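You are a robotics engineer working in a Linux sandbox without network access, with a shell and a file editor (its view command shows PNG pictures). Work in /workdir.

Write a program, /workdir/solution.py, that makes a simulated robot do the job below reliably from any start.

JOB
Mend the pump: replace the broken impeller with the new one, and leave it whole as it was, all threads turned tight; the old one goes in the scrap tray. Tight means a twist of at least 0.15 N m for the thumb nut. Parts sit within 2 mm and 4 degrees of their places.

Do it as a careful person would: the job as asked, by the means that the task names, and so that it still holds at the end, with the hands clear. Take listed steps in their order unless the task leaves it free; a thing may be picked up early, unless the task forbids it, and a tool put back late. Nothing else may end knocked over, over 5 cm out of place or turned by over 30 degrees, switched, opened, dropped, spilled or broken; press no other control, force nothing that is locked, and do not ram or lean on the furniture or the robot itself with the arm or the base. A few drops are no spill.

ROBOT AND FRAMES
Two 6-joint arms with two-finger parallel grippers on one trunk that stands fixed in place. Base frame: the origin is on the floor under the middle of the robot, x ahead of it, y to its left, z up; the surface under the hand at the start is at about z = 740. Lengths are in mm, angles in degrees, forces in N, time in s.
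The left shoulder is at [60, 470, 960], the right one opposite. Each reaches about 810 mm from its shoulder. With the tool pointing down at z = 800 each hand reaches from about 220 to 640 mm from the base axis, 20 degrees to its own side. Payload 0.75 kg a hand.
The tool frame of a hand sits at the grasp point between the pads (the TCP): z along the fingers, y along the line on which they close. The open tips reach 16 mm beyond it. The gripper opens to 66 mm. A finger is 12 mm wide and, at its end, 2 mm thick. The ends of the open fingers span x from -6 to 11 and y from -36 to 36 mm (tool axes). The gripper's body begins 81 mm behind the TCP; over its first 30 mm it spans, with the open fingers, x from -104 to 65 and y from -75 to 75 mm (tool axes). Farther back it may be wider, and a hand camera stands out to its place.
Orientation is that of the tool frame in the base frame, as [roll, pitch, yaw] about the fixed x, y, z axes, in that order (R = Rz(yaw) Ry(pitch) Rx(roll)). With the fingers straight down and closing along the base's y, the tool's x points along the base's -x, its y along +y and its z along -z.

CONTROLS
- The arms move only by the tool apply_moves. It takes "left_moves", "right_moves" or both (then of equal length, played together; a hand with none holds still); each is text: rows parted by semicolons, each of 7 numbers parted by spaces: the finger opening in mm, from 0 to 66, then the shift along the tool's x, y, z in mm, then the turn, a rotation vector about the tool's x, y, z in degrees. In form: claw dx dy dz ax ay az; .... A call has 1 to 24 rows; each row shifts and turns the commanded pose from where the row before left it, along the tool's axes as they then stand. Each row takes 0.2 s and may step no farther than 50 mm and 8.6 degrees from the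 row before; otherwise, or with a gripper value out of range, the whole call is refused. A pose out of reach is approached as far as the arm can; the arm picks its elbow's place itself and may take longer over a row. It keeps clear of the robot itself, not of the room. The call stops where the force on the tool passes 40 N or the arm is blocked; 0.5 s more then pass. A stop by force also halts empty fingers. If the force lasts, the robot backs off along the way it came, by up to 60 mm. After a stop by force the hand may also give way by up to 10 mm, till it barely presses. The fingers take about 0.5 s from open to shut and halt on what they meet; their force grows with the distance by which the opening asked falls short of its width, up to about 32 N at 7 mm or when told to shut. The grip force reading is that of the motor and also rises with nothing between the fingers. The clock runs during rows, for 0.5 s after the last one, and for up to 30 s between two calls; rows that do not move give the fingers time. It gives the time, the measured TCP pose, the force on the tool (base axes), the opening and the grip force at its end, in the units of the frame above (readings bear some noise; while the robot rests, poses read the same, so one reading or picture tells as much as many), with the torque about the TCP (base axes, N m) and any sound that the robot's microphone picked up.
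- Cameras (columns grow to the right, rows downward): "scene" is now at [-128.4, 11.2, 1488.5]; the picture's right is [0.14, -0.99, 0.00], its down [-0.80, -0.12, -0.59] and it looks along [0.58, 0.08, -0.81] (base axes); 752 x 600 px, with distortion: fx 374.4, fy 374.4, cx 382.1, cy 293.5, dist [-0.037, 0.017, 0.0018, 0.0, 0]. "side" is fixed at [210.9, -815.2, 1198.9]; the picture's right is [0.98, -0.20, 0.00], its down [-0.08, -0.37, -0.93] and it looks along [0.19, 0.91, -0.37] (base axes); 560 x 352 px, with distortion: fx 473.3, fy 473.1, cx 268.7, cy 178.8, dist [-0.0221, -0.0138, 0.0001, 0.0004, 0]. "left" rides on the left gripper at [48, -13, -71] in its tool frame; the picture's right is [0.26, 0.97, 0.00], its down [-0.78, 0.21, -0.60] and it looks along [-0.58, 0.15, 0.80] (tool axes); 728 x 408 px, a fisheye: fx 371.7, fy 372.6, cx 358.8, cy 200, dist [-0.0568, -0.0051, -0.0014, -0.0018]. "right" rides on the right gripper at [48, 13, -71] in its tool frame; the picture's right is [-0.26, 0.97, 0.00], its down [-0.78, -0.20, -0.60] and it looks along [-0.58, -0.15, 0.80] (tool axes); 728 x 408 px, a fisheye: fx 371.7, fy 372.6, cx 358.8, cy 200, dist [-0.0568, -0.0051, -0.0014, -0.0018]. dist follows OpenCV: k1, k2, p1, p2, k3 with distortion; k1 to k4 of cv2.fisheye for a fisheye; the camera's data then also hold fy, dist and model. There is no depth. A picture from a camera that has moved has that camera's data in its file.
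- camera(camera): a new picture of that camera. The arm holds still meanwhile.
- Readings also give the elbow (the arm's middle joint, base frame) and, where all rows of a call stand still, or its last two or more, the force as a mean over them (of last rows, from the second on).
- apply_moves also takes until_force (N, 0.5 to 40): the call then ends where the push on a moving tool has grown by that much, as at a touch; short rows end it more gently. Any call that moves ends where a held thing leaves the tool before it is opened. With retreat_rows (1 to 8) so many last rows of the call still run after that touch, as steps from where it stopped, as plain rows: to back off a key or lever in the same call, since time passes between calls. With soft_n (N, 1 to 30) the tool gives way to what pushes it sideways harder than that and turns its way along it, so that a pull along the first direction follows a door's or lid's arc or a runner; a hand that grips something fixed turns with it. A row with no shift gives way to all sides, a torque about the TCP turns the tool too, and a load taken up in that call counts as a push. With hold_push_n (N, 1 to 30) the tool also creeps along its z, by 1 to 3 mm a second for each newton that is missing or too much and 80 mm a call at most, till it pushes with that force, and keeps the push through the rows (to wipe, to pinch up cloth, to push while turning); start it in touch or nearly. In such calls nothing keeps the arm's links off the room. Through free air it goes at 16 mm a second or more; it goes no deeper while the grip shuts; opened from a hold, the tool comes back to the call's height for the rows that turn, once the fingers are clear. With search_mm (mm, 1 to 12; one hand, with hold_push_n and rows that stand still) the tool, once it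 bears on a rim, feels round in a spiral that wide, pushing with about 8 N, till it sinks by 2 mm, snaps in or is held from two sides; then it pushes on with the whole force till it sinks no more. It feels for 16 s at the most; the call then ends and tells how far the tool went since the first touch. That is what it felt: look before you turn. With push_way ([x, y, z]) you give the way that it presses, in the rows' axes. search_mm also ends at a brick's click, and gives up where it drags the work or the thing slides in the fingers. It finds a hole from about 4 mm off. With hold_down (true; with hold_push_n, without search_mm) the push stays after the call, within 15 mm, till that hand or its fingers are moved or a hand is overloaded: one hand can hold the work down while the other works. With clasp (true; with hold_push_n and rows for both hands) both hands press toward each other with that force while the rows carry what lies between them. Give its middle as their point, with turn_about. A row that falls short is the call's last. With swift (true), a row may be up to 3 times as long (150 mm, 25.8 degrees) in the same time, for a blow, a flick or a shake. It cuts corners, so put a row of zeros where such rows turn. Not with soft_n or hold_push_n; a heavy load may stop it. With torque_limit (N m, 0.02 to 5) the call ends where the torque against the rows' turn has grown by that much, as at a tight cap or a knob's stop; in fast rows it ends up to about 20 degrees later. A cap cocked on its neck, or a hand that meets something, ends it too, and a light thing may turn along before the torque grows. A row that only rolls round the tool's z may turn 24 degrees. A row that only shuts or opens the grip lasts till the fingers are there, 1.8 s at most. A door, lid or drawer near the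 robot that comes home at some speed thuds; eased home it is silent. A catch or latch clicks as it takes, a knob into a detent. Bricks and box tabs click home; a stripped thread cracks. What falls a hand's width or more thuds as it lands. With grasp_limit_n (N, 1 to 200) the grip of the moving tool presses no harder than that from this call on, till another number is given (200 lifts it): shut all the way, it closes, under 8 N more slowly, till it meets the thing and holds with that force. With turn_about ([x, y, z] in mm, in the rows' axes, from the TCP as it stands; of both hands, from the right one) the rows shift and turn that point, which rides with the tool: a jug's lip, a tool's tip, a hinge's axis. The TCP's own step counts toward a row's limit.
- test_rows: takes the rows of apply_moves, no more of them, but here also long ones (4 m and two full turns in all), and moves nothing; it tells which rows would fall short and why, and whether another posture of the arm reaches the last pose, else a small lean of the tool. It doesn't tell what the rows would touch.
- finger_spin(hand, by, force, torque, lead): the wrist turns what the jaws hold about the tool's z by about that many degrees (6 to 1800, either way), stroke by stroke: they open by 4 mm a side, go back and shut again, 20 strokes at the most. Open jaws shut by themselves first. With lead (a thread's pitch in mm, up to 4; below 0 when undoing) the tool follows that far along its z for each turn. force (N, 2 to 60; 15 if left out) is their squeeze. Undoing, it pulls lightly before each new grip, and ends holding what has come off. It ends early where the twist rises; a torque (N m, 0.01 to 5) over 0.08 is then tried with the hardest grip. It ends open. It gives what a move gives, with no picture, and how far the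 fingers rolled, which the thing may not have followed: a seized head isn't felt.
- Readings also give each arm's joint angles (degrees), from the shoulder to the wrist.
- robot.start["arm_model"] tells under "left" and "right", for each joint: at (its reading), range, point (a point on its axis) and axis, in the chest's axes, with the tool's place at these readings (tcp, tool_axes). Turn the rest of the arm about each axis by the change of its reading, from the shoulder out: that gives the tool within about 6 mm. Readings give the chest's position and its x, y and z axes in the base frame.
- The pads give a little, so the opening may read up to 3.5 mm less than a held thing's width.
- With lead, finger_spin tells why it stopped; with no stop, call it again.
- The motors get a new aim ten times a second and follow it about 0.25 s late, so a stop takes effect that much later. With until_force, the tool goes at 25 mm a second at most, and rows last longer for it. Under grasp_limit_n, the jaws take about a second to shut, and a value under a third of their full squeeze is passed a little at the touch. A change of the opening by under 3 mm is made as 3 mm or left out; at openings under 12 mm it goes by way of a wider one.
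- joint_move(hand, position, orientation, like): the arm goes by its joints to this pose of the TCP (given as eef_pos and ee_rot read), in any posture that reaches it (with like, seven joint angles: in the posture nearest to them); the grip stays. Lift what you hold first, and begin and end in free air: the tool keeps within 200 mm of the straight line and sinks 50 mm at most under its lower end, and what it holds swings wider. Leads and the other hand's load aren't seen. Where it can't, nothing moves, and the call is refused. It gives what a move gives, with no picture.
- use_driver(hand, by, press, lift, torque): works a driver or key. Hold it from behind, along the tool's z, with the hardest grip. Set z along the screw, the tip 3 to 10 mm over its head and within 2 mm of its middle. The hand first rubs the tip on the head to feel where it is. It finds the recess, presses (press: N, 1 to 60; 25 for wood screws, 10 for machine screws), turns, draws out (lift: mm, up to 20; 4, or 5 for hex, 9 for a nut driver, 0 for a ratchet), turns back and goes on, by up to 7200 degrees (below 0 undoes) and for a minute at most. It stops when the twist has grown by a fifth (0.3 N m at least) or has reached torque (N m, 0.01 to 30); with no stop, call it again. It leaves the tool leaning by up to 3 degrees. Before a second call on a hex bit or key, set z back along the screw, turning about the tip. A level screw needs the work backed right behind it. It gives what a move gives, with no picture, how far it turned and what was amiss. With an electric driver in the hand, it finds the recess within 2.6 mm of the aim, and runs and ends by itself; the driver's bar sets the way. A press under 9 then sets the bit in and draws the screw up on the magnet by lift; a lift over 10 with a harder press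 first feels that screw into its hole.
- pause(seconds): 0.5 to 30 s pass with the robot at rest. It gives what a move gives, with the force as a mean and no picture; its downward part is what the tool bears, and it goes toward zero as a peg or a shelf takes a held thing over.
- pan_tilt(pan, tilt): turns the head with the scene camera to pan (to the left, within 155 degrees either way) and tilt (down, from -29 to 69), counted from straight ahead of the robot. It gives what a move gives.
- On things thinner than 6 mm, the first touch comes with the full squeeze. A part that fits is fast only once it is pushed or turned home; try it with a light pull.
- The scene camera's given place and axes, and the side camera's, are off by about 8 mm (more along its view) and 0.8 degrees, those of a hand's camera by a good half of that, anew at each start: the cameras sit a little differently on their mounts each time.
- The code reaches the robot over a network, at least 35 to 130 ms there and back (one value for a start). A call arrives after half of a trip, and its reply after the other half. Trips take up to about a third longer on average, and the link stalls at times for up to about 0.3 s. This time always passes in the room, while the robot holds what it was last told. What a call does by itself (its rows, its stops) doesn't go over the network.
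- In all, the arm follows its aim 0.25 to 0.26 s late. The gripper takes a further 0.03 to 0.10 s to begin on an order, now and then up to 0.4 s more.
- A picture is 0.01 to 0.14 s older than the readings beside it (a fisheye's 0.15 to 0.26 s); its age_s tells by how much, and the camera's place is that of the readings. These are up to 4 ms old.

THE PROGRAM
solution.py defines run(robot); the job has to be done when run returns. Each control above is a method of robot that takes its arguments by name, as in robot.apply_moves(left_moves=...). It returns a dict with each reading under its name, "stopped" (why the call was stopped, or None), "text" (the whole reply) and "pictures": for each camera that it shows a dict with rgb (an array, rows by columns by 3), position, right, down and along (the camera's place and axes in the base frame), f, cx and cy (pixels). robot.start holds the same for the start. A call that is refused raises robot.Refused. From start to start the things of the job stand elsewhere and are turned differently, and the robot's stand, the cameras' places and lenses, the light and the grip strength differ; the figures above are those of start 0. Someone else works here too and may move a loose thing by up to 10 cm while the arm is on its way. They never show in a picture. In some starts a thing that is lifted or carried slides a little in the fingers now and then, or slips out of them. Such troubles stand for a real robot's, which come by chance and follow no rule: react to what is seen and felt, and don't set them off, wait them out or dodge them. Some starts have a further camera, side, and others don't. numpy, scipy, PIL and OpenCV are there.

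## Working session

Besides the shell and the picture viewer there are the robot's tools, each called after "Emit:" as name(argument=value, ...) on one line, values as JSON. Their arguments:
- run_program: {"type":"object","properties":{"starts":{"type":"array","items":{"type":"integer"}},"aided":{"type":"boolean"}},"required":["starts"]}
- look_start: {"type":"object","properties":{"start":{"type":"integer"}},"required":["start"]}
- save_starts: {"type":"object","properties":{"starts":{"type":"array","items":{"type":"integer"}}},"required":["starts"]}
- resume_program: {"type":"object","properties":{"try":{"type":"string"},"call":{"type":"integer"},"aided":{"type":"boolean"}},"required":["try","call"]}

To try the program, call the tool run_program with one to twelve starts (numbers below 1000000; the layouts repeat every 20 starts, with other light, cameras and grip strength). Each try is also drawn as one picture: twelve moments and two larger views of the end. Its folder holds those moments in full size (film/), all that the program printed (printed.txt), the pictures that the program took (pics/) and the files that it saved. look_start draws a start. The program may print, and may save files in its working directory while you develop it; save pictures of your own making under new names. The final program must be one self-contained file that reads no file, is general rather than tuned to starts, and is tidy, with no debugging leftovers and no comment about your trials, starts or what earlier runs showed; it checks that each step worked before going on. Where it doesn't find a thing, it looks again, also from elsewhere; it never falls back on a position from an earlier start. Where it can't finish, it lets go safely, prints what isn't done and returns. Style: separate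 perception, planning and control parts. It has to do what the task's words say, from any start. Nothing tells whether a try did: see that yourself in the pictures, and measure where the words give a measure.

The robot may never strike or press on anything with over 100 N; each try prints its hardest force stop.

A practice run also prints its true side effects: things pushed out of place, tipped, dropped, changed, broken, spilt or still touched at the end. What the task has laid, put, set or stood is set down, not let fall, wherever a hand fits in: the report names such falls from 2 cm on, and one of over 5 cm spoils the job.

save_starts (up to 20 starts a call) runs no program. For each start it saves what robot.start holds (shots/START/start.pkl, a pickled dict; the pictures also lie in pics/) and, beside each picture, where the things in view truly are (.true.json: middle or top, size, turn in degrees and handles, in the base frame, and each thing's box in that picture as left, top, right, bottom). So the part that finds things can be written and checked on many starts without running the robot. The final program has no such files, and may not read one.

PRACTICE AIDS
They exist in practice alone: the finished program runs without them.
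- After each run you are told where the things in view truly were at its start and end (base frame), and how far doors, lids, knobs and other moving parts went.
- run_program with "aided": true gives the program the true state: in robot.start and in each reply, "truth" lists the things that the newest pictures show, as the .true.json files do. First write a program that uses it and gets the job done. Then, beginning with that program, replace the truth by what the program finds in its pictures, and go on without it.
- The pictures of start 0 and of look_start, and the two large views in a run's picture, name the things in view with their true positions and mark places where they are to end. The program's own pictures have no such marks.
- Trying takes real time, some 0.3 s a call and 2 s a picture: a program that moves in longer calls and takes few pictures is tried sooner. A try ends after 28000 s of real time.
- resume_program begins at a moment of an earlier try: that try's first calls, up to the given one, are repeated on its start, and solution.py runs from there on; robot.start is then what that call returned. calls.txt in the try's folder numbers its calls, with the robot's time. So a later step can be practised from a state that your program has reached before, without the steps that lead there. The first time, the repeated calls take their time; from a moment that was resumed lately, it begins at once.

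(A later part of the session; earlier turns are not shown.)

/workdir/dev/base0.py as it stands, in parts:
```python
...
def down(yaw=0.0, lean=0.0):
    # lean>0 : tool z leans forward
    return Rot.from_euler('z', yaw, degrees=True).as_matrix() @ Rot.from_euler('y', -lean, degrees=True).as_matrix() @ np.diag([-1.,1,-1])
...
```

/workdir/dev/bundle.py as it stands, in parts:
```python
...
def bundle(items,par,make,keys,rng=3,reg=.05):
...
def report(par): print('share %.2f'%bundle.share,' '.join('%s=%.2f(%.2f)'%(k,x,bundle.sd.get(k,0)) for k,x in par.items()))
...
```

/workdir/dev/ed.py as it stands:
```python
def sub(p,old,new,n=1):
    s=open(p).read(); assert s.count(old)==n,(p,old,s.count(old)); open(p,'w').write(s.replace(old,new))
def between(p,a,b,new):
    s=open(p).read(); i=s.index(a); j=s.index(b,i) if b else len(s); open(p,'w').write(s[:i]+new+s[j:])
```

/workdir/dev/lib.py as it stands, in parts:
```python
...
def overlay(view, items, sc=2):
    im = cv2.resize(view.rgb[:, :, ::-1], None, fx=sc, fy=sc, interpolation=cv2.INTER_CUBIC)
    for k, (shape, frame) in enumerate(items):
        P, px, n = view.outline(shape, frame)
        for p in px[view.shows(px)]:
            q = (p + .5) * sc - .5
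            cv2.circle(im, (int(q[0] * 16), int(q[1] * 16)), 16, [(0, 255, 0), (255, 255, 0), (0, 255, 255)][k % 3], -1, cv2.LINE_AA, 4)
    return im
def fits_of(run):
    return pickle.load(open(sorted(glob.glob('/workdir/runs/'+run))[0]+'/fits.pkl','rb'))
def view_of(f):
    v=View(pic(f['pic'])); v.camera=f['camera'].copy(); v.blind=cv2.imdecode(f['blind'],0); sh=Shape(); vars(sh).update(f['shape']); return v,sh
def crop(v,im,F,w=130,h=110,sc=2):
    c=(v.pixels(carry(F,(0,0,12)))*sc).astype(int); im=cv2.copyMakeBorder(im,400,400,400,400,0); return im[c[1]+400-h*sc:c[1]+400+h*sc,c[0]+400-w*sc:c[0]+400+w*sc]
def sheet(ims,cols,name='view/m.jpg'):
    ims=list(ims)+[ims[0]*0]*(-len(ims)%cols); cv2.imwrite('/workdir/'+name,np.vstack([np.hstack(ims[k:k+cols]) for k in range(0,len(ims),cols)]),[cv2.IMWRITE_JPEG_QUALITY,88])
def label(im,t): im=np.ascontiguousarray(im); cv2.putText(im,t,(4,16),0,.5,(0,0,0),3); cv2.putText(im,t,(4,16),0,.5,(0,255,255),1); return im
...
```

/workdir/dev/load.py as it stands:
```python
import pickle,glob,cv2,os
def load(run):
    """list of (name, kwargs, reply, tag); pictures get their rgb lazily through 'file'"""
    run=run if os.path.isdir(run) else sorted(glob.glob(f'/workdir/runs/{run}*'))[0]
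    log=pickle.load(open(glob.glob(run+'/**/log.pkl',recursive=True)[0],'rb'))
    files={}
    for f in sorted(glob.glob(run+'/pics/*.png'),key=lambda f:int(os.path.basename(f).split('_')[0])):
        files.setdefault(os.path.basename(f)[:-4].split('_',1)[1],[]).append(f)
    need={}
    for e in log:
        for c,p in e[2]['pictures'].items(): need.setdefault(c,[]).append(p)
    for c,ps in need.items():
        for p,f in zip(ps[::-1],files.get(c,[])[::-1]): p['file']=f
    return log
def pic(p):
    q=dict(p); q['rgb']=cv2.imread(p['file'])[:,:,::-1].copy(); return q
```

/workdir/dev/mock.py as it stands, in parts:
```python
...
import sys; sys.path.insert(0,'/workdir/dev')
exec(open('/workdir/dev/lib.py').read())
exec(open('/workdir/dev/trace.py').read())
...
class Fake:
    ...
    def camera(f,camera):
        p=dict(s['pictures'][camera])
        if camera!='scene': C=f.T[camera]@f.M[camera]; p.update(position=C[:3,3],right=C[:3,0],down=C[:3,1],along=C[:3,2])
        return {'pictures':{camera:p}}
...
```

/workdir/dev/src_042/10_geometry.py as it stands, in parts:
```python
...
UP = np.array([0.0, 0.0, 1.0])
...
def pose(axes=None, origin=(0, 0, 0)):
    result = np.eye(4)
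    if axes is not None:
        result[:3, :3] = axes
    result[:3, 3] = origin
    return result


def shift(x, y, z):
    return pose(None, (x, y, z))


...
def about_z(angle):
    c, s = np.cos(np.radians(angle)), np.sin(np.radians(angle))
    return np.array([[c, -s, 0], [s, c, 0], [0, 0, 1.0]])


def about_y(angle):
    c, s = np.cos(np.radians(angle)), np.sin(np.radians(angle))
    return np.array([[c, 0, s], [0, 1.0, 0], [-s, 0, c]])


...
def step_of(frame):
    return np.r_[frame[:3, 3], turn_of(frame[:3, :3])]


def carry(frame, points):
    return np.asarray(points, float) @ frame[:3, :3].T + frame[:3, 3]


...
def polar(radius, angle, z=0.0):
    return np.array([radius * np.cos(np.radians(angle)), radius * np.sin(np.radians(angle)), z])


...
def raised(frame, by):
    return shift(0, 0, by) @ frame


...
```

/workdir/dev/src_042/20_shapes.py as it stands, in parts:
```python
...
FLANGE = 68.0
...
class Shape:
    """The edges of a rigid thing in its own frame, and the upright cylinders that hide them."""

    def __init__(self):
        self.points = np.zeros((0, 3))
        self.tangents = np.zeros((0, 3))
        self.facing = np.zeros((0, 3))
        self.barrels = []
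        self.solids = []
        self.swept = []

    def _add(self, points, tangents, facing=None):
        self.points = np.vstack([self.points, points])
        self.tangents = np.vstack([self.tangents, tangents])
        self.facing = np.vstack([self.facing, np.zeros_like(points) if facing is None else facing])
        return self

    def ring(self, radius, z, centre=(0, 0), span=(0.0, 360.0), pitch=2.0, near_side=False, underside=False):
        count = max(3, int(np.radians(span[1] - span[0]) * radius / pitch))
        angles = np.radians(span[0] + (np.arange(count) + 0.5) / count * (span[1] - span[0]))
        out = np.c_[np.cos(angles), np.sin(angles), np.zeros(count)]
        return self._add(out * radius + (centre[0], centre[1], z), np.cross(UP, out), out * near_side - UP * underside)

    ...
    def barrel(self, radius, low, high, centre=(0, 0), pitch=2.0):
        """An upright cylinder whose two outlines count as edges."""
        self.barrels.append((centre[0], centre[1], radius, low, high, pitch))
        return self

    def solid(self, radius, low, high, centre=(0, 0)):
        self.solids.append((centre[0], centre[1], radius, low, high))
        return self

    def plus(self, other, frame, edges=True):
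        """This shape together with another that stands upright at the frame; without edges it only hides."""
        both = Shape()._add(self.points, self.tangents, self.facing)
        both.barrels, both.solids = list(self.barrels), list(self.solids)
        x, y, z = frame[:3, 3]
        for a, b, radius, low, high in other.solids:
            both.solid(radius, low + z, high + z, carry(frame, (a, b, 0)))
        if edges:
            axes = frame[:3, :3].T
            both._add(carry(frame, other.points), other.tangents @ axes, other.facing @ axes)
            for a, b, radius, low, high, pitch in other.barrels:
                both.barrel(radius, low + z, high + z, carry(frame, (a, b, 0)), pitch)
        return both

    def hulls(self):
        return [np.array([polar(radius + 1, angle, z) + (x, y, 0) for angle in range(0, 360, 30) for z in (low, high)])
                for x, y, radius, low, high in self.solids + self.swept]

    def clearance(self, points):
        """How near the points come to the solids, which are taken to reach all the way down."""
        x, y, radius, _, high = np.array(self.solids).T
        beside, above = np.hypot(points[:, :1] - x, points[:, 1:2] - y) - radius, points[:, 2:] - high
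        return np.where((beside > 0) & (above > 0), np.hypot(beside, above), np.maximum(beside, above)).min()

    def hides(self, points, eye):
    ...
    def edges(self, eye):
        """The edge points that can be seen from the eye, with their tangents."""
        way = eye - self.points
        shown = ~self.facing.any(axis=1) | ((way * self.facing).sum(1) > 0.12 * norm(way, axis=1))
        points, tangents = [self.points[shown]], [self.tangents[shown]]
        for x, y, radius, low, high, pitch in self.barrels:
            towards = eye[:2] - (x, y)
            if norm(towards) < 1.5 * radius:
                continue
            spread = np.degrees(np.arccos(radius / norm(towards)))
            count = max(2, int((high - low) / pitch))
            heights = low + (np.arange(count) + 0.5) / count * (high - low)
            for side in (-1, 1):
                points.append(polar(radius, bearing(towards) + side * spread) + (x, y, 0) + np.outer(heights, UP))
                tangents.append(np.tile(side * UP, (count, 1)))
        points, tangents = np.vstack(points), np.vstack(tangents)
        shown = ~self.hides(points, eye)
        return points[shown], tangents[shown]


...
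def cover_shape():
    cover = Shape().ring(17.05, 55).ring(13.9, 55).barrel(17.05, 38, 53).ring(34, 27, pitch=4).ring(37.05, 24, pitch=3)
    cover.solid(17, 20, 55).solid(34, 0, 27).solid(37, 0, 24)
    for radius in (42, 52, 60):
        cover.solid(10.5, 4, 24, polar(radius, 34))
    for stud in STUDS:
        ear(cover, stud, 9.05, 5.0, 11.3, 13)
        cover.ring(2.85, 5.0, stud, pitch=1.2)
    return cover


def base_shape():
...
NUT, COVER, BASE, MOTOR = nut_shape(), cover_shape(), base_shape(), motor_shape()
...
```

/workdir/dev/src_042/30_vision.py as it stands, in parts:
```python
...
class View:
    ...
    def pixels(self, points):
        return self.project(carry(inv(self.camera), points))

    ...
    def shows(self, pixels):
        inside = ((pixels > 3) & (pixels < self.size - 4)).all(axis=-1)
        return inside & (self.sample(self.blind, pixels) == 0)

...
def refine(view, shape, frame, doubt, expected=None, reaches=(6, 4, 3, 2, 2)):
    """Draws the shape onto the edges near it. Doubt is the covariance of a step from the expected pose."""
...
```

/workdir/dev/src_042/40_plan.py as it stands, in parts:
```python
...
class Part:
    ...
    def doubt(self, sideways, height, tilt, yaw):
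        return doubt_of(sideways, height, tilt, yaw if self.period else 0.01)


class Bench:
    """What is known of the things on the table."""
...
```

View /workdir/view/m.jpg

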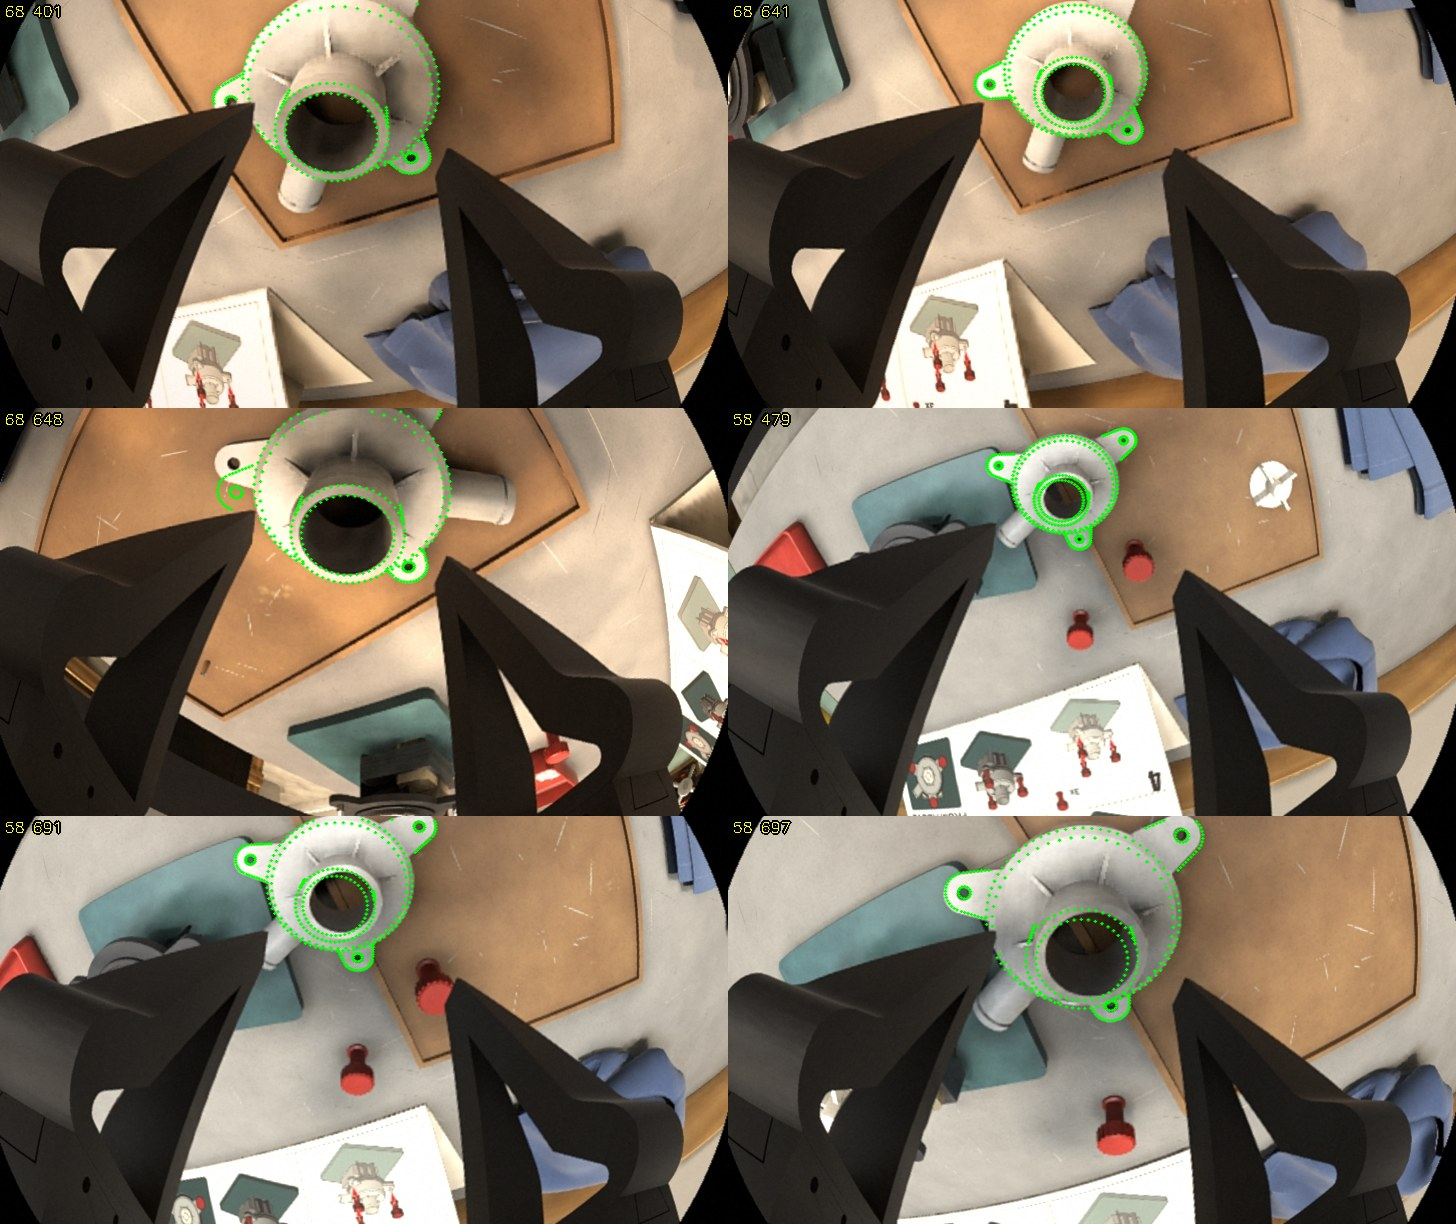

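```bash
cd /workdir && cat /tmp/r1.txt /tmp/r2.txt; ls runs/*/fits.pkl | wc -l; ls runs/*/fits.pkl | tr '\n' ' '; cat dev/impfit.py | head -50; cat > /tmp/v.py <<'E'
import sys; sys.path.insert(0,'/workdir/dev')
from lib import *
ims=[]
for run in ('041_start58','041_start59','041_start49'):
    Fs=[f for f in fits_of(run) if f['tag'] in('held','standing','pump') and f['share']>.6]
    c=[]
    for f in Fs:
        v,sh=view_of(f)
        has=[s for s in sh.solids if abs(s[2]-10.5)<.01]
        if not has: continue
        F=f['frame'] if f['tag']!='pump' else raised(f['frame'],FLANGE)
        p=carry(F,[polar(52,34,14),polar(66,34,14)]); px=v.pixels(p)
        if v.shows(px).all() and not COVER.hides(np.array([polar(52,34,26)]),(inv(F)@v.camera)[:3,3])[0]: c.append((norm(p[0]-v.camera[:3,3]),f,F))
    c.sort(key=lambda x:x[0])
    for d,f,F in c[:12:3]:
        v,sh=view_of(f); im=overlay(v,[(COVER,F)],3); ims.append(label(crop(v,im,F@shift(*polar(52,34)),60,60,3),'%s %s %d'%(run[-2:],f['tag'],d)))
sheet(ims,4)
E
python3 /tmp/v.py
```

```text
042_start68 897 117
042_start78 489 43
23
runs/036_start0/fits.pkl runs/036_start1/fits.pkl runs/036_start10/fits.pkl runs/036_start11/fits.pkl runs/036_start2/fits.pkl runs/036_start3/fits.pkl runs/036_start6/fits.pkl runs/036_start8/fits.pkl runs/040_start21/fits.pkl runs/041_start40/fits.pkl runs/041_start41/fits.pkl runs/041_start43/fits.pkl runs/041_start46/fits.pkl runs/041_start47/fits.pkl runs/041_start48/fits.pkl runs/041_start49/fits.pkl runs/041_start52/fits.pkl runs/041_start53/fits.pkl runs/041_start57/fits.pkl runs/041_start58/fits.pkl runs/041_start59/fits.pkl runs/042_start68/fits.pkl runs/042_start78/fits.pkl import sys; sys.path.insert(0,'/workdir/dev')
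from bundle import *
def make(p):
    s=Shape().ring(p['R'],p['t'],pitch=1.5).ring(p['r1'],p['h1'],pitch=1.0).ring(p['r2'],p['h2'],pitch=1.0).barrel(p['r2'],14.5,20.5,pitch=1.0)
    s.ring(p['r2'],p['t'],pitch=1.0,near_side=True)
    for a in (0,90,180,270):
        A=about_z(a); w=p['w']; L=p['L']; H=p['H']
        for sd in (-1,1):
            s.line(A@(8,sd*w,H),A@(22.2,sd*w,H),1.3)
            P=np.array([A@(L,sd*w,z) for z in np.arange(4.5,13.5,1.2)]); s._add(P,np.tile(UP,(len(P),1)))
        s._add(np.array([A@(L,y,H) for y in (-.5,0,.5)]),np.tile(A@(0,1,0),(3,1)))
        for r in np.arange(8,22.1,1.4): s.solid(1.4,3,14,A@(r,0,0))
    return s.solid(7,0,21).solid(6,0,22).solid(21,0,3)
if __name__=='__main__':
    items=[]
    for s in (0,1,2,3,6,8,10):
        for f in fits_of('036_start%d'%s):
            if f['tag']=='standing' and len(f['shape']['points'])==len(NEW_IMPELLER.points) and f['share']>.7: items.append((view_of(f)[0],f['frame']))
    print(len(items))
    par=dict(R=21,t=3.2,r1=6,h1=22,r2=7,h2=21,w=1.2,L=23,H=14)
    for rng in (3,3,2,2,2,2):
        items=bundle(items,par,make,['R','t','r1','r2','h2','w','H'],rng); report(par)
    sc=3; sheet([crop(v,overlay(v,[(make(par),F)],sc),F@shift(0,0,-4),80,72,sc) for v,F in items[1:13:2]],3)
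    for v,F in items: print('%.1f'%F[2,3],'%.1f'%tilt_of(F),end=' | ')
```

View /workdir/view/m.jpg

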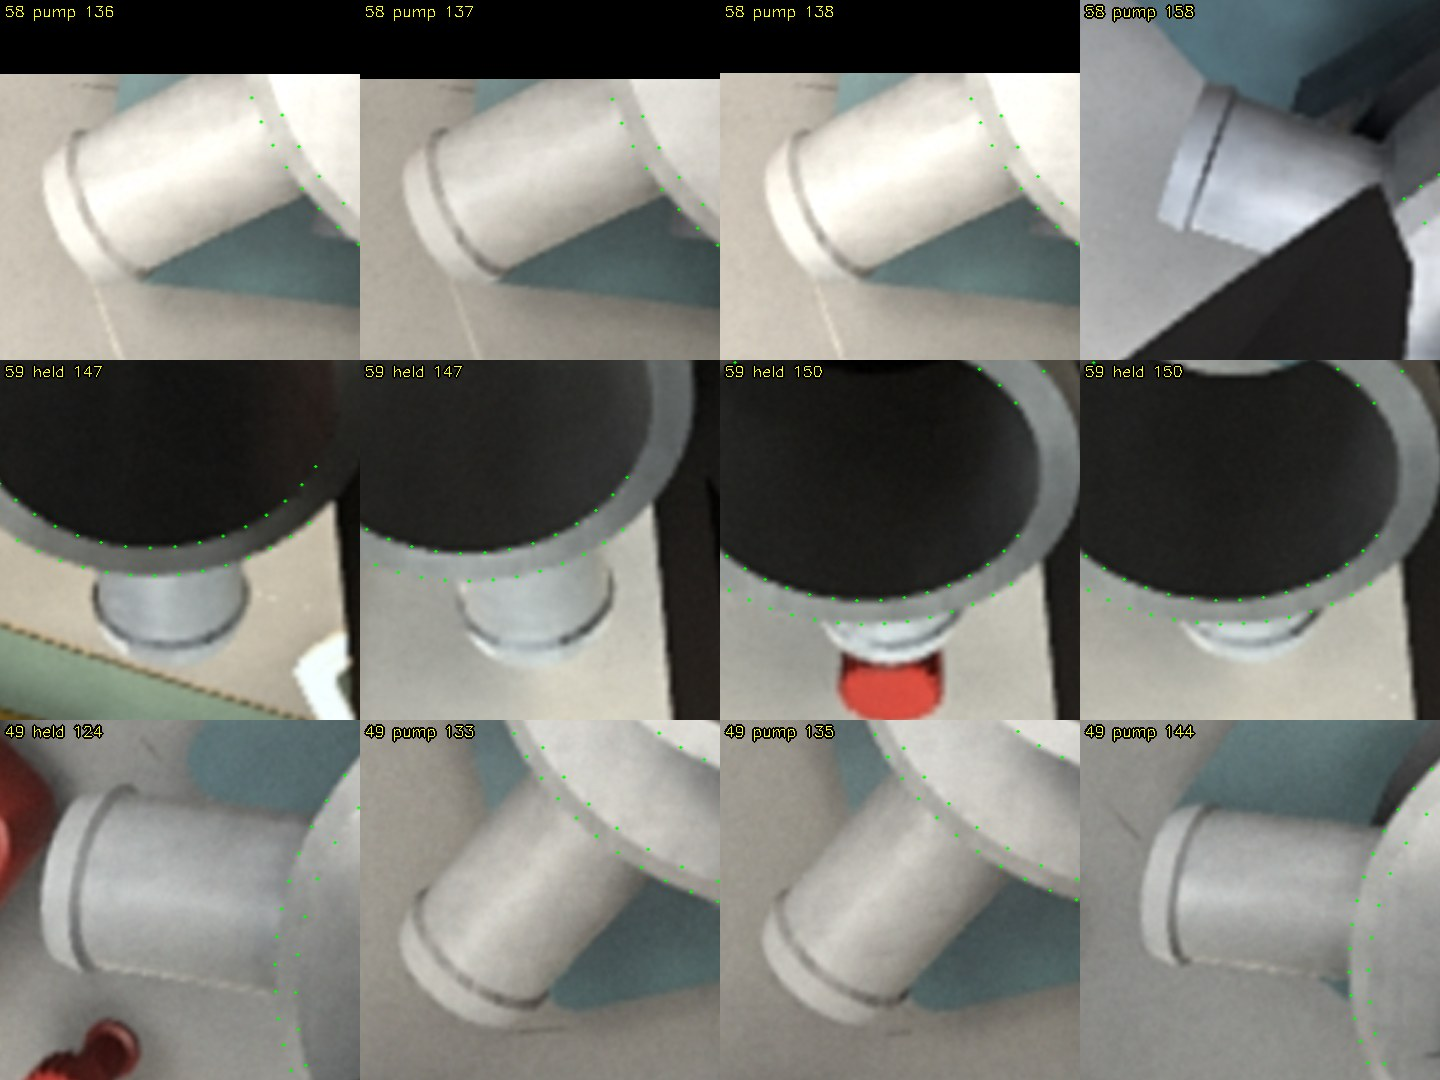

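```bash
cd /workdir && cat dev/bundle.py
```

```text
from lib import *
def raw(shape, eye):
    """all edge points, tangents, and mask"""
    s=Shape()._add(shape.points,shape.tangents); s.barrels=shape.barrels
    P,T=s.edges(eye); n=len(shape.points); way=eye-shape.points
    ok=np.ones(len(P),bool); ok[:n]=~shape.facing.any(axis=1)|((way*shape.facing).sum(1)>0.12*norm(way,axis=1))
    return P,T,ok&~shape.hides(P,eye)
def bundle(items,par,make,keys,rng=3,reg=.05):
    obs=[]; base=make(par); alt={}
    for v,F in items:
        loc=inv(v.camera)@F; eye=inv(loc)[:3,3]; P,T,ok=raw(base,eye)
        px=v.project(carry(loc,P)); al=v.project(carry(loc,P+.1*T))-px; al/=norm(al,axis=1)[:,None]+1e-12; n=np.c_[al[:,1],-al[:,0]]
        ok&=v.shows(px); d,g=v.nearest_edges(px[ok],n[ok],rng)
        J=np.stack([((v.project(carry(loc@step(.01*e),P[ok]))-px[ok])*n[ok]).sum(1)*100 for e in np.eye(6)],1)
        K=[]
        for k in keys:
            for h in (.003,-.003):
                if (k,h) not in alt: alt[k,h]=make({**par,k:par[k]+h})
                Q=raw(alt[k,h],eye)[0]
                if len(Q)==len(P): break
            K.append(((v.project(carry(loc,Q[ok]))-px[ok])*n[ok]).sum(1)/h)
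        obs.append((J,np.stack(K,1),d,g))
    n=len(keys); A=np.zeros((sum(len(o[2]) for o in obs),n+6*len(obs))); i=0
    for k,(J,K,d,g) in enumerate(obs): A[i:i+len(d),:n]=K; A[i:i+len(d),n+6*k:n+6*k+6]=J; i+=len(d)
    d=np.concatenate([o[2] for o in obs]); g=np.concatenate([o[3] for o in obs]); x=np.zeros(A.shape[1])
    for _ in range(5):
        w=g/(1+((d-A@x)/(rng/3))**2)**2; H=(A.T*w)@A+reg*np.eye(len(x)); x=np.linalg.solve(H,(A.T*w)@d)
    for k,dx in zip(keys,x): par[k]+=dx
    bundle.sd=dict(zip(keys,np.sqrt(np.diag(inv(H)))[:n]*.5)); bundle.share=np.mean(g&(abs(d-A@x)<.9))
    return [(v,F@step(x[n+6*k:n+6*k+6])) for k,(v,F) in enumerate(items)]
def report(par): print('share %.2f'%bundle.share,' '.join('%s=%.2f(%.2f)'%(k,x,bundle.sd.get(k,0)) for k,x in par.items()))
def fromfile(f):
    p=json.load(open(f[:-4]+'.json')); p=p.get('camera',p) if isinstance(p.get('camera'),dict) else p; p['file']=f; return pic(p)
def sheet2(name,ims,cols,box=None,sc=1):
    if box: ims=[i[box[1]:box[3],box[0]:box[2]] for i in ims]
    while len(ims)%cols: ims.append(np.zeros_like(ims[0]))
    im=np.vstack([np.hstack(ims[k:k+cols]) for k in range(0,len(ims),cols)])
    cv2.imwrite('/workdir/view/'+name,cv2.resize(im,None,fx=sc,fy=sc,interpolation=cv2.INTER_AREA))
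def ckpt(name):
    import __main__; __main__.Fit=Fit
    return pickle.load(open('/workdir/ckpt/'+name,'rb'))[1]
def handview(p,arm,gap=66):
    """arm: dict of Arm attributes"""
    v=View(p); read=v.camera@inv(arm['given_mount']); v.camera=forward(backward(read,arm['shoulder'])+arm['offsets'],arm['shoulder'])@arm['mount']
    v.cover_up([carry(inv(arm['mount']),h) for h in finger_hulls(gap)]); return v
```

```bash
cd /workdir && cat > /tmp/ed3.py <<'E'
import sys; sys.path.insert(0,'/workdir/dev')
from ed import *
P='/workdir/src/20_shapes.py'
sub(P,'''    """The edges of a rigid thing in its own frame, and the upright cylinders that hide them."""
''','''    """The edges of a rigid thing in its own frame, and upright cylinders for its bulk. The solid ones hide edges."""
''')
sub(P,'''        """An upright cylinder whose two outlines count as edges."""
        self.barrels.append((centre[0], centre[1], radius, low, high, pitch))
''','''        """A cylinder whose two outlines count as edges."""
        self.barrels.append((radius, np.array([(*centre[:2], low), (*centre[:2], high)], float), pitch))
''')
between(P,'    def plus(','    def hulls(','''    def plus(self, other, frame, edges=True):
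        """This shape together with another at the frame; without edges the other only hides."""
        def carried(cylinders):
            return [(*carry(frame, (x, y, 0))[:2], radius, low + frame[2, 3], high + frame[2, 3])
                    for x, y, radius, low, high in cylinders]

        both = copy(self)
        both.solids, both.airy = self.solids + carried(other.solids), self.airy + carried(other.airy)
        both.barrels = self.barrels + [(r, carry(frame, ends), pitch) for r, ends, pitch in other.barrels if edges]
        axes = frame[:3, :3].T
        return both._add(carry(frame, other.points), other.tangents @ axes, other.facing @ axes) if edges else both

''')
s=open(P).read().replace('swept','airy'); open(P,'w').write(s)
sub(P,'''        """How near the points come to the solids, which are taken to reach all the way down."""
        x, y, radius, _, high = np.array(self.solids).T
''','''        """How near the points come to the bulk, which is taken to reach all the way down."""
        x, y, radius, _, high = np.array(self.solids + self.airy).T
''')
between(P,'        for x, y, radius, low, high, pitch in self.barrels:\n            towards','        points, tangents = np.vstack(points)','''        for radius, (start, end), pitch in self.barrels:
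            axis = (end - start) / norm(end - start)
            towards = eye - start - (eye - start) @ axis * axis
            near = radius / (norm(towards) + 1e-9)
            if near < 0.67:
                count = max(2, int(norm(end - start) / pitch))
                middles = start + np.outer((np.arange(count) + 0.5) / count, end - start) + near ** 2 * towards
                across = near * np.sqrt(1 - near ** 2) * np.cross(axis, towards)
                points += [middles - across, middles + across]
                tangents += [np.tile(side * axis, (count, 1)) for side in (-1, 1)]
''')
sub('/workdir/dev/lib.py',"vars(sh).update(f['shape']); return v,sh","vars(sh).update(f['shape']); sh.barrels=[b if len(b)==3 else (b[2],np.array([(b[0],b[1],b[3]),(b[0],b[1],b[4])],float),b[5]) for b in sh.barrels]; return v,sh")
E
python3 /tmp/ed3.py; cat > /tmp/sp.py <<'E'
import sys; sys.path.insert(0,'/workdir/dev')
from bundle import *
BARE=copy(COVER); BARE.solids=[s for s in COVER.solids if abs(s[2]-10.5)>.01]
def make(p):
    sp=Shape().barrel(p['r'],39,63,pitch=1.2).ring(p['rc'],p['a'],near_side=True,pitch=1.2).ring(p['rc'],p['b'],near_side=True,pitch=1.2)
    return BARE.plus(sp,pose(about_z(p['ang'])@about_y(90),(0,0,p['z']))@shift(0,p['y'],0))
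items=[]
for run in ('041_start58','041_start59','041_start49','041_start48','041_start41','041_start40','036_start0','036_start2','036_start6'):
    c=[]
    for f in fits_of(run):
        if f['share']<.65 or not any(abs(s[2]-10.5)<.01 for s in f['shape']['solids']): continue
        F=f['frame'] if f['tag']!='pump' else raised(f['frame'],FLANGE); c.append((f,F))
    for f,F in c[::max(1,len(c)//12)]:
        v,sh=view_of(f); px=v.pixels(carry(F,[polar(52,34,14),polar(66,34,14)]))
        if v.shows(px).all() and norm(F[:3,3]-v.camera[:3,3])<230: items.append((v,F))
print(len(items)); par=dict(r=10,rc=10.8,a=65,b=69,ang=35,z=14,y=0.)
for rng in (8,6,5,4,3,3,2,2):
    items=bundle(items,par,make,['r','rc','a','b','ang','z']+['y']*(rng<4),rng); report(par)
sheet([crop(v,overlay(v,[(make(par),F)],3),F@shift(*polar(52,34)),60,60,3) for v,F in items[::max(1,len(items)//12)][:12]],4)
E
python3 /tmp/sp.py; cat /tmp/r2.txt
```

```text
79
share 0.57 r=9.39(0.01) rc=10.40(0.03) a=64.56(0.02) b=69.59(0.04) ang=33.19(0.01) z=12.79(0.04) y=0.00(0.00)
share 0.66 r=9.63(0.01) rc=9.50(0.02) a=65.01(0.02) b=69.70(0.04) ang=32.38(0.01) z=13.08(0.04) y=0.00(0.00)
share 0.70 r=9.85(0.01) rc=9.62(0.02) a=65.10(0.02) b=69.43(0.04) ang=32.12(0.01) z=12.85(0.04) y=0.00(0.00)
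share 0.71 r=9.92(0.01) rc=9.75(0.02) a=65.11(0.02) b=69.20(0.04) ang=32.06(0.01) z=12.69(0.04) y=0.00(0.00)Traceback (most recent call last):
  File "/tmp/sp.py", line 18, in <module>
    items=bundle(items,par,make,['r','rc','a','b','ang','z']+['y']*(rng<4),rng); report(par)
  File "/workdir/dev/bundle.py", line 21, in bundle
    K.append(((v.project(carry(loc,Q[ok]))-px[ok])*n[ok]).sum(1)/h)
                                   ~^^^^
IndexError: boolean index did not match indexed array along axis 0; size of axis is 503 but size of corresponding boolean axis is 501
```

```bash
cd /workdir && sed -i "s/near_side=True,pitch=1.2)/near_side=True,pitch=p['rc']\/9.05)/g; s/par=dict(r=10,rc=10.8,a=65,b=69,ang=35,z=14,y=0.)/par=dict(r=10,rc=11,a=65,b=69,ang=32,z=13,y=0.)/; s/for rng in (8,6,5,4,3,3,2,2)/for rng in (3,3,3,2,2,2)/" /tmp/sp.py && python3 /tmp/sp.py; cat /tmp/r2.txt
```

```text
79
share 0.71 r=9.96(0.01) rc=10.13(0.03) a=64.91(0.03) b=70.08(0.04) ang=32.14(0.05) z=12.68(0.04) y=-0.08(0.05)
share 0.72 r=9.95(0.01) rc=9.94(0.02) a=64.99(0.02) b=70.23(0.04) ang=31.98(0.05) z=12.74(0.04) y=0.04(0.05)
share 0.71 r=9.95(0.01) rc=9.91(0.02) a=65.00(0.02) b=70.23(0.04) ang=31.97(0.05) z=12.75(0.04) y=0.04(0.05)Traceback (most recent call last):
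  File "/tmp/sp.py", line 18, in <module>
    items=bundle(items,par,make,['r','rc','a','b','ang','z']+['y']*(rng<4),rng); report(par)
  File "/workdir/dev/bundle.py", line 21, in bundle
    K.append(((v.project(carry(loc,Q[ok]))-px[ok])*n[ok]).sum(1)/h)
                                   ~^^^^
IndexError: boolean index did not match indexed array along axis 0; size of axis is 511 but size of corresponding boolean axis is 513
```

```bash
cd /workdir && sed -i "s/barrel(p\['r'\],39,63,pitch=1.2).ring(p\['rc'\],p\['a'\],near_side=True,pitch=p\['rc'\]\/9.05)/barrel(p['r'],39,63.5,pitch=1.2).ring(p['r'],p['a'],near_side=True,pitch=p['r']\/9.05)/; s/b=69,/b=70,/" /tmp/sp.py && python3 /tmp/sp.py; cat /tmp/r2.txt
```

```text
79
share 0.71 r=9.96(0.01) rc=11.04(0.06) a=64.98(0.02) b=70.30(0.07) ang=32.08(0.05) z=12.73(0.04) y=-0.03(0.05)
share 0.71 r=9.95(0.01) rc=10.99(0.06) a=64.99(0.02) b=70.53(0.07) ang=32.04(0.05) z=12.70(0.03) y=-0.01(0.05)
share 0.71 r=9.95(0.01) rc=10.88(0.06) a=65.00(0.02) b=70.75(0.07) ang=32.02(0.05) z=12.69(0.03) y=0.01(0.05)
share 0.72 r=9.96(0.01) rc=10.72(0.07) a=65.00(0.03) b=70.92(0.08) ang=32.00(0.05) z=12.68(0.04) y=0.03(0.05)
share 0.72 r=9.97(0.01) rc=10.79(0.07) a=65.00(0.03) b=70.88(0.08) ang=32.01(0.05) z=12.66(0.04) y=0.02(0.05)
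share 0.72 r=9.97(0.01) rc=10.72(0.07) a=65.00(0.03) b=70.93(0.08) ang=32.02(0.05) z=12.67(0.04) y=0.01(0.05)
```

View /workdir/view/m.jpg

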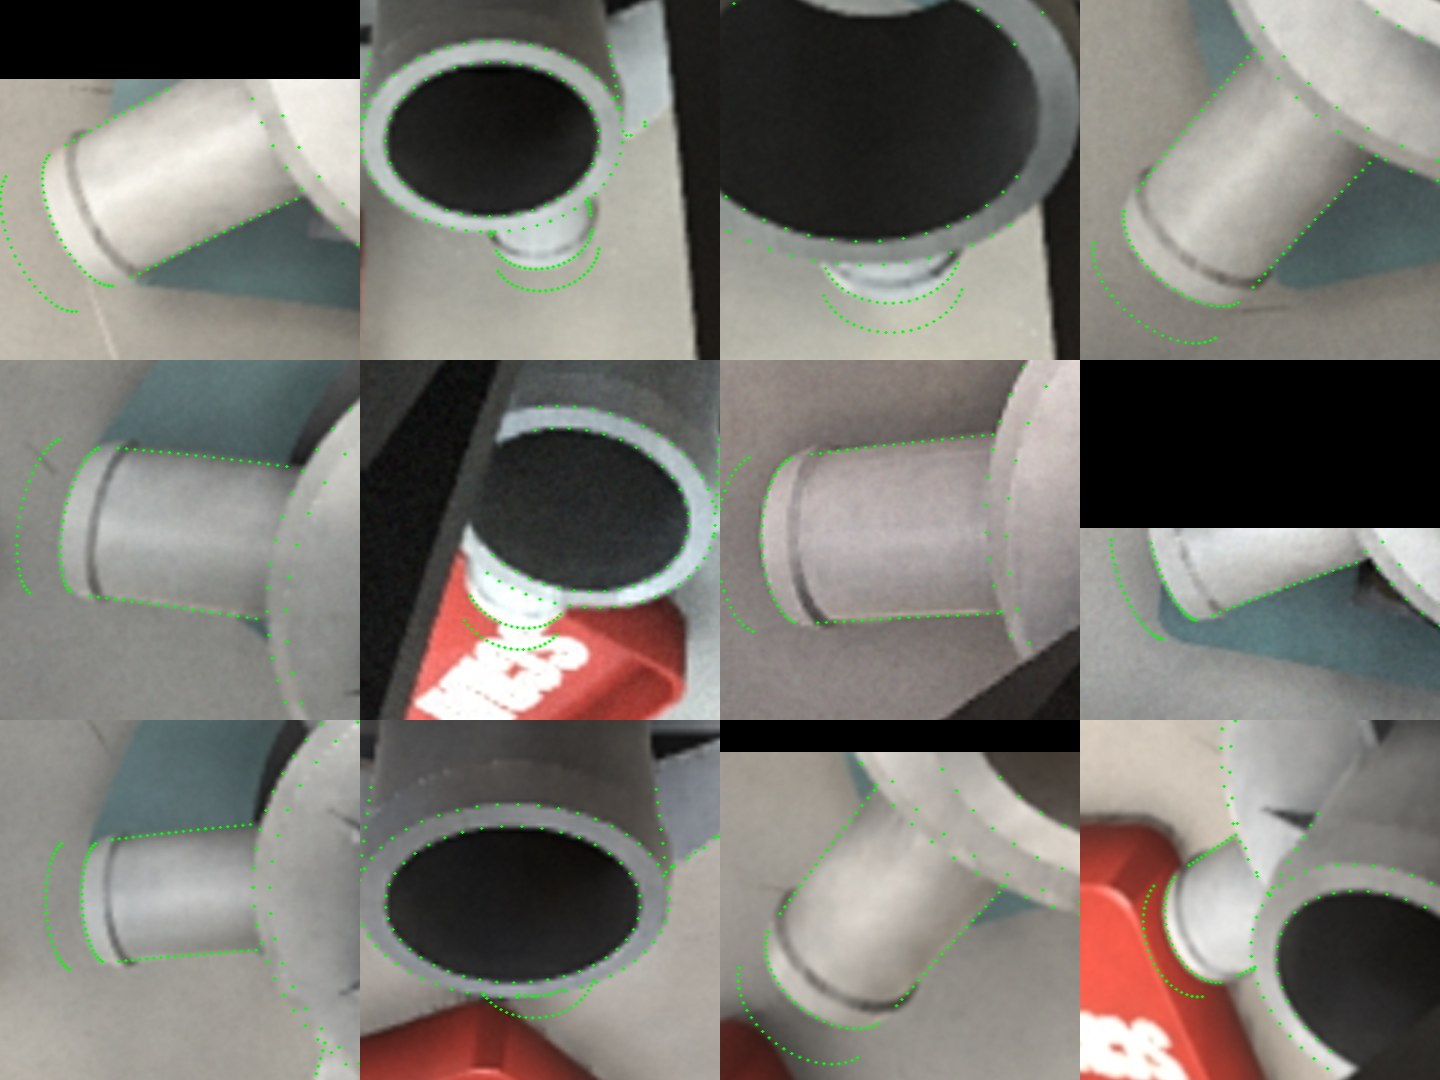

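```bash
cd /workdir && python3 - <<'E'
import sys; sys.path.insert(0,'/workdir/dev')
from ed import *
P='/workdir/src/20_shapes.py'
sub(P,'''    for radius in (42, 52, 60):
        cover.solid(10.5, 4, 24, polar(radius, 34))
''','''    for radius in (42, 49, 56):
        cover.solid(7, 6, 19.5, polar(radius, 32)).airy.append((*polar(radius + 2, 32)[:2], 10.5, 3, 24))
''')
sub(P,'''        cover.ring(2.85, 5.0, stud, pitch=1.2)
    return cover
''','''        cover.ring(2.85, 5.0, stud, pitch=1.2)
    spout = Shape().barrel(10, 39, 60, pitch=1.0).ring(10, 65, pitch=1.0, near_side=True)
    return cover.plus(spout, pose(about_z(32) @ about_y(90), 12.7 * UP))
''')
E
cat > /tmp/tw.py <<'E'
import sys; sys.path.insert(0,'/workdir/dev')
from lib import *
import collections
R=collections.defaultdict(list); D=collections.defaultdict(list); cov=Bench().cover
for run in ('041_start58','041_start59','041_start49','041_start48','041_start41','041_start40','036_start0','036_start2','036_start6','036_start1','036_start3','036_start11','042_start68'):
    c=[f for f in fits_of(run) if f['share']>.55 and any(abs(s[2]-10.5)<.01 for s in f['shape']['solids']) and not(run=='042_start68' and f['call']>635)]
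    c=[f for f in c if f['tag']!='pump']+[f for f in c if f['tag']=='pump'][::4]
    for f in c:
        F=f['frame'] if f['tag']!='pump' else raised(f['frame'],FLANGE); v,sh=view_of(f); shape=COVER
        if f['tag']=='pump' and len(sh.solids)>20: continue
        d=cov.doubt(1,1,1,2); a=refine(v,shape,F,d); tw=[refine(v,shape,a.frame@pose(about_z(x)),d) for x in(115,-115,130,-130)]
        R[f['tag']].append((round(a.share-max(t.share for t in tw),2),round(a.share,2),round(f['share'],2),run[-2:],f['call'],int(norm(F[:3,3]-v.camera[:3,3]))))
        if f['tag']=='held':
            o=refine(v,sh,F,d); D['held'].append(step_of(inv(o.frame)@a.frame))
for k,r in R.items(): r.sort(); print(k,len(r),'median',r[len(r)//2][0],np.mean([x[1] for x in r]),np.mean([x[2] for x in r]),r[:10])
x=np.array(D['held']); print(x.mean(0),x.std(0),abs(x).max(0))
E
python3 /tmp/tw.py; cat /tmp/r2.txt
```

```text
held 56 median 0.13 0.85 0.8716071428571429 [(np.float64(0.0), np.float64(0.77), np.float64(0.85), 't0', 324, 125), (np.float64(0.02), np.float64(0.83), np.float64(0.94), '41', 572, 126), (np.float64(0.02), np.float64(0.85), np.float64(0.95), '41', 580, 126), (np.float64(0.03), np.float64(0.85), np.float64(0.9), 't2', 1259, 135), (np.float64(0.04), np.float64(0.84), np.float64(0.9), '41', 383, 130), (np.float64(0.04), np.float64(0.85), np.float64(0.88), 't2', 1262, 134), (np.float64(0.04), np.float64(0.85), np.float64(0.95), '41', 585, 126), (np.float64(0.05), np.float64(0.86), np.float64(0.91), 't2', 1257, 135), (np.float64(0.06), np.float64(0.83), np.float64(0.87), '58', 724, 140), (np.float64(0.07), np.float64(0.83), np.float64(0.86), '58', 743, 140)]
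standing 28 median 0.16 0.8735714285714286 0.862857142857143 [(np.float64(0.03), np.float64(0.93), np.float64(0.92), '58', 691, 212), (np.float64(0.08), np.float64(0.87), np.float64(0.85), '58', 697, 162), (np.float64(0.08), np.float64(0.89), np.float64(0.86), '48', 324, 165), (np.float64(0.09), np.float64(0.85), np.float64(0.9), 't1', 374, 150), (np.float64(0.09), np.float64(0.9), np.float64(0.88), '68', 401, 160), (np.float64(0.11), np.float64(0.81), np.float64(0.81), '49', 372, 205), (np.float64(0.11), np.float64(0.82), np.float64(0.84), 't2', 978, 157), (np.float64(0.11), np.float64(0.82), np.float64(0.85), 't2', 1236, 159), (np.float64(0.11), np.float64(0.88), np.float64(0.88), '59', 626, 151), (np.float64(0.12), np.float64(0.85), np.float64(0.88), 't2', 1230, 214)]
pump 64 median 0.08 0.7579687500000001 0.81953125 [(np.float64(-0.05), np.float64(0.66), np.float64(0.78), '41', 129, 176), (np.float64(-0.02), np.float64(0.68), np.float64(0.77), 't1', 179, 199), (np.float64(0.0), np.float64(0.66), np.float64(0.78), 't1', 299, 170), (np.float64(0.01), np.float64(0.68), np.float64(0.78), 't2', 877, 173), (np.float64(0.01), np.float64(0.74), np.float64(0.78), 't0', 244, 163), (np.float64(0.01), np.float64(0.76), np.float64(0.86), 't2', 1561, 127), (np.float64(0.01), np.float64(0.89), np.float64(0.78), '59', 795, 158), (np.float64(0.02), np.float64(0.69), np.float64(0.83), '41', 672, 175), (np.float64(0.02), np.float64(0.71), np.float64(0.8), 't0', 169, 163), (np.float64(0.02), np.float64(0.77), np.float64(0.9), 't2', 1510, 128)]
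[-0.03 -0.01 -0.02 -0.03  0.04 -0.06] [0.04 0.02 0.02 0.04 0.06 0.14] [0.16 0.07 0.07 0.12 0.25 0.94]
```

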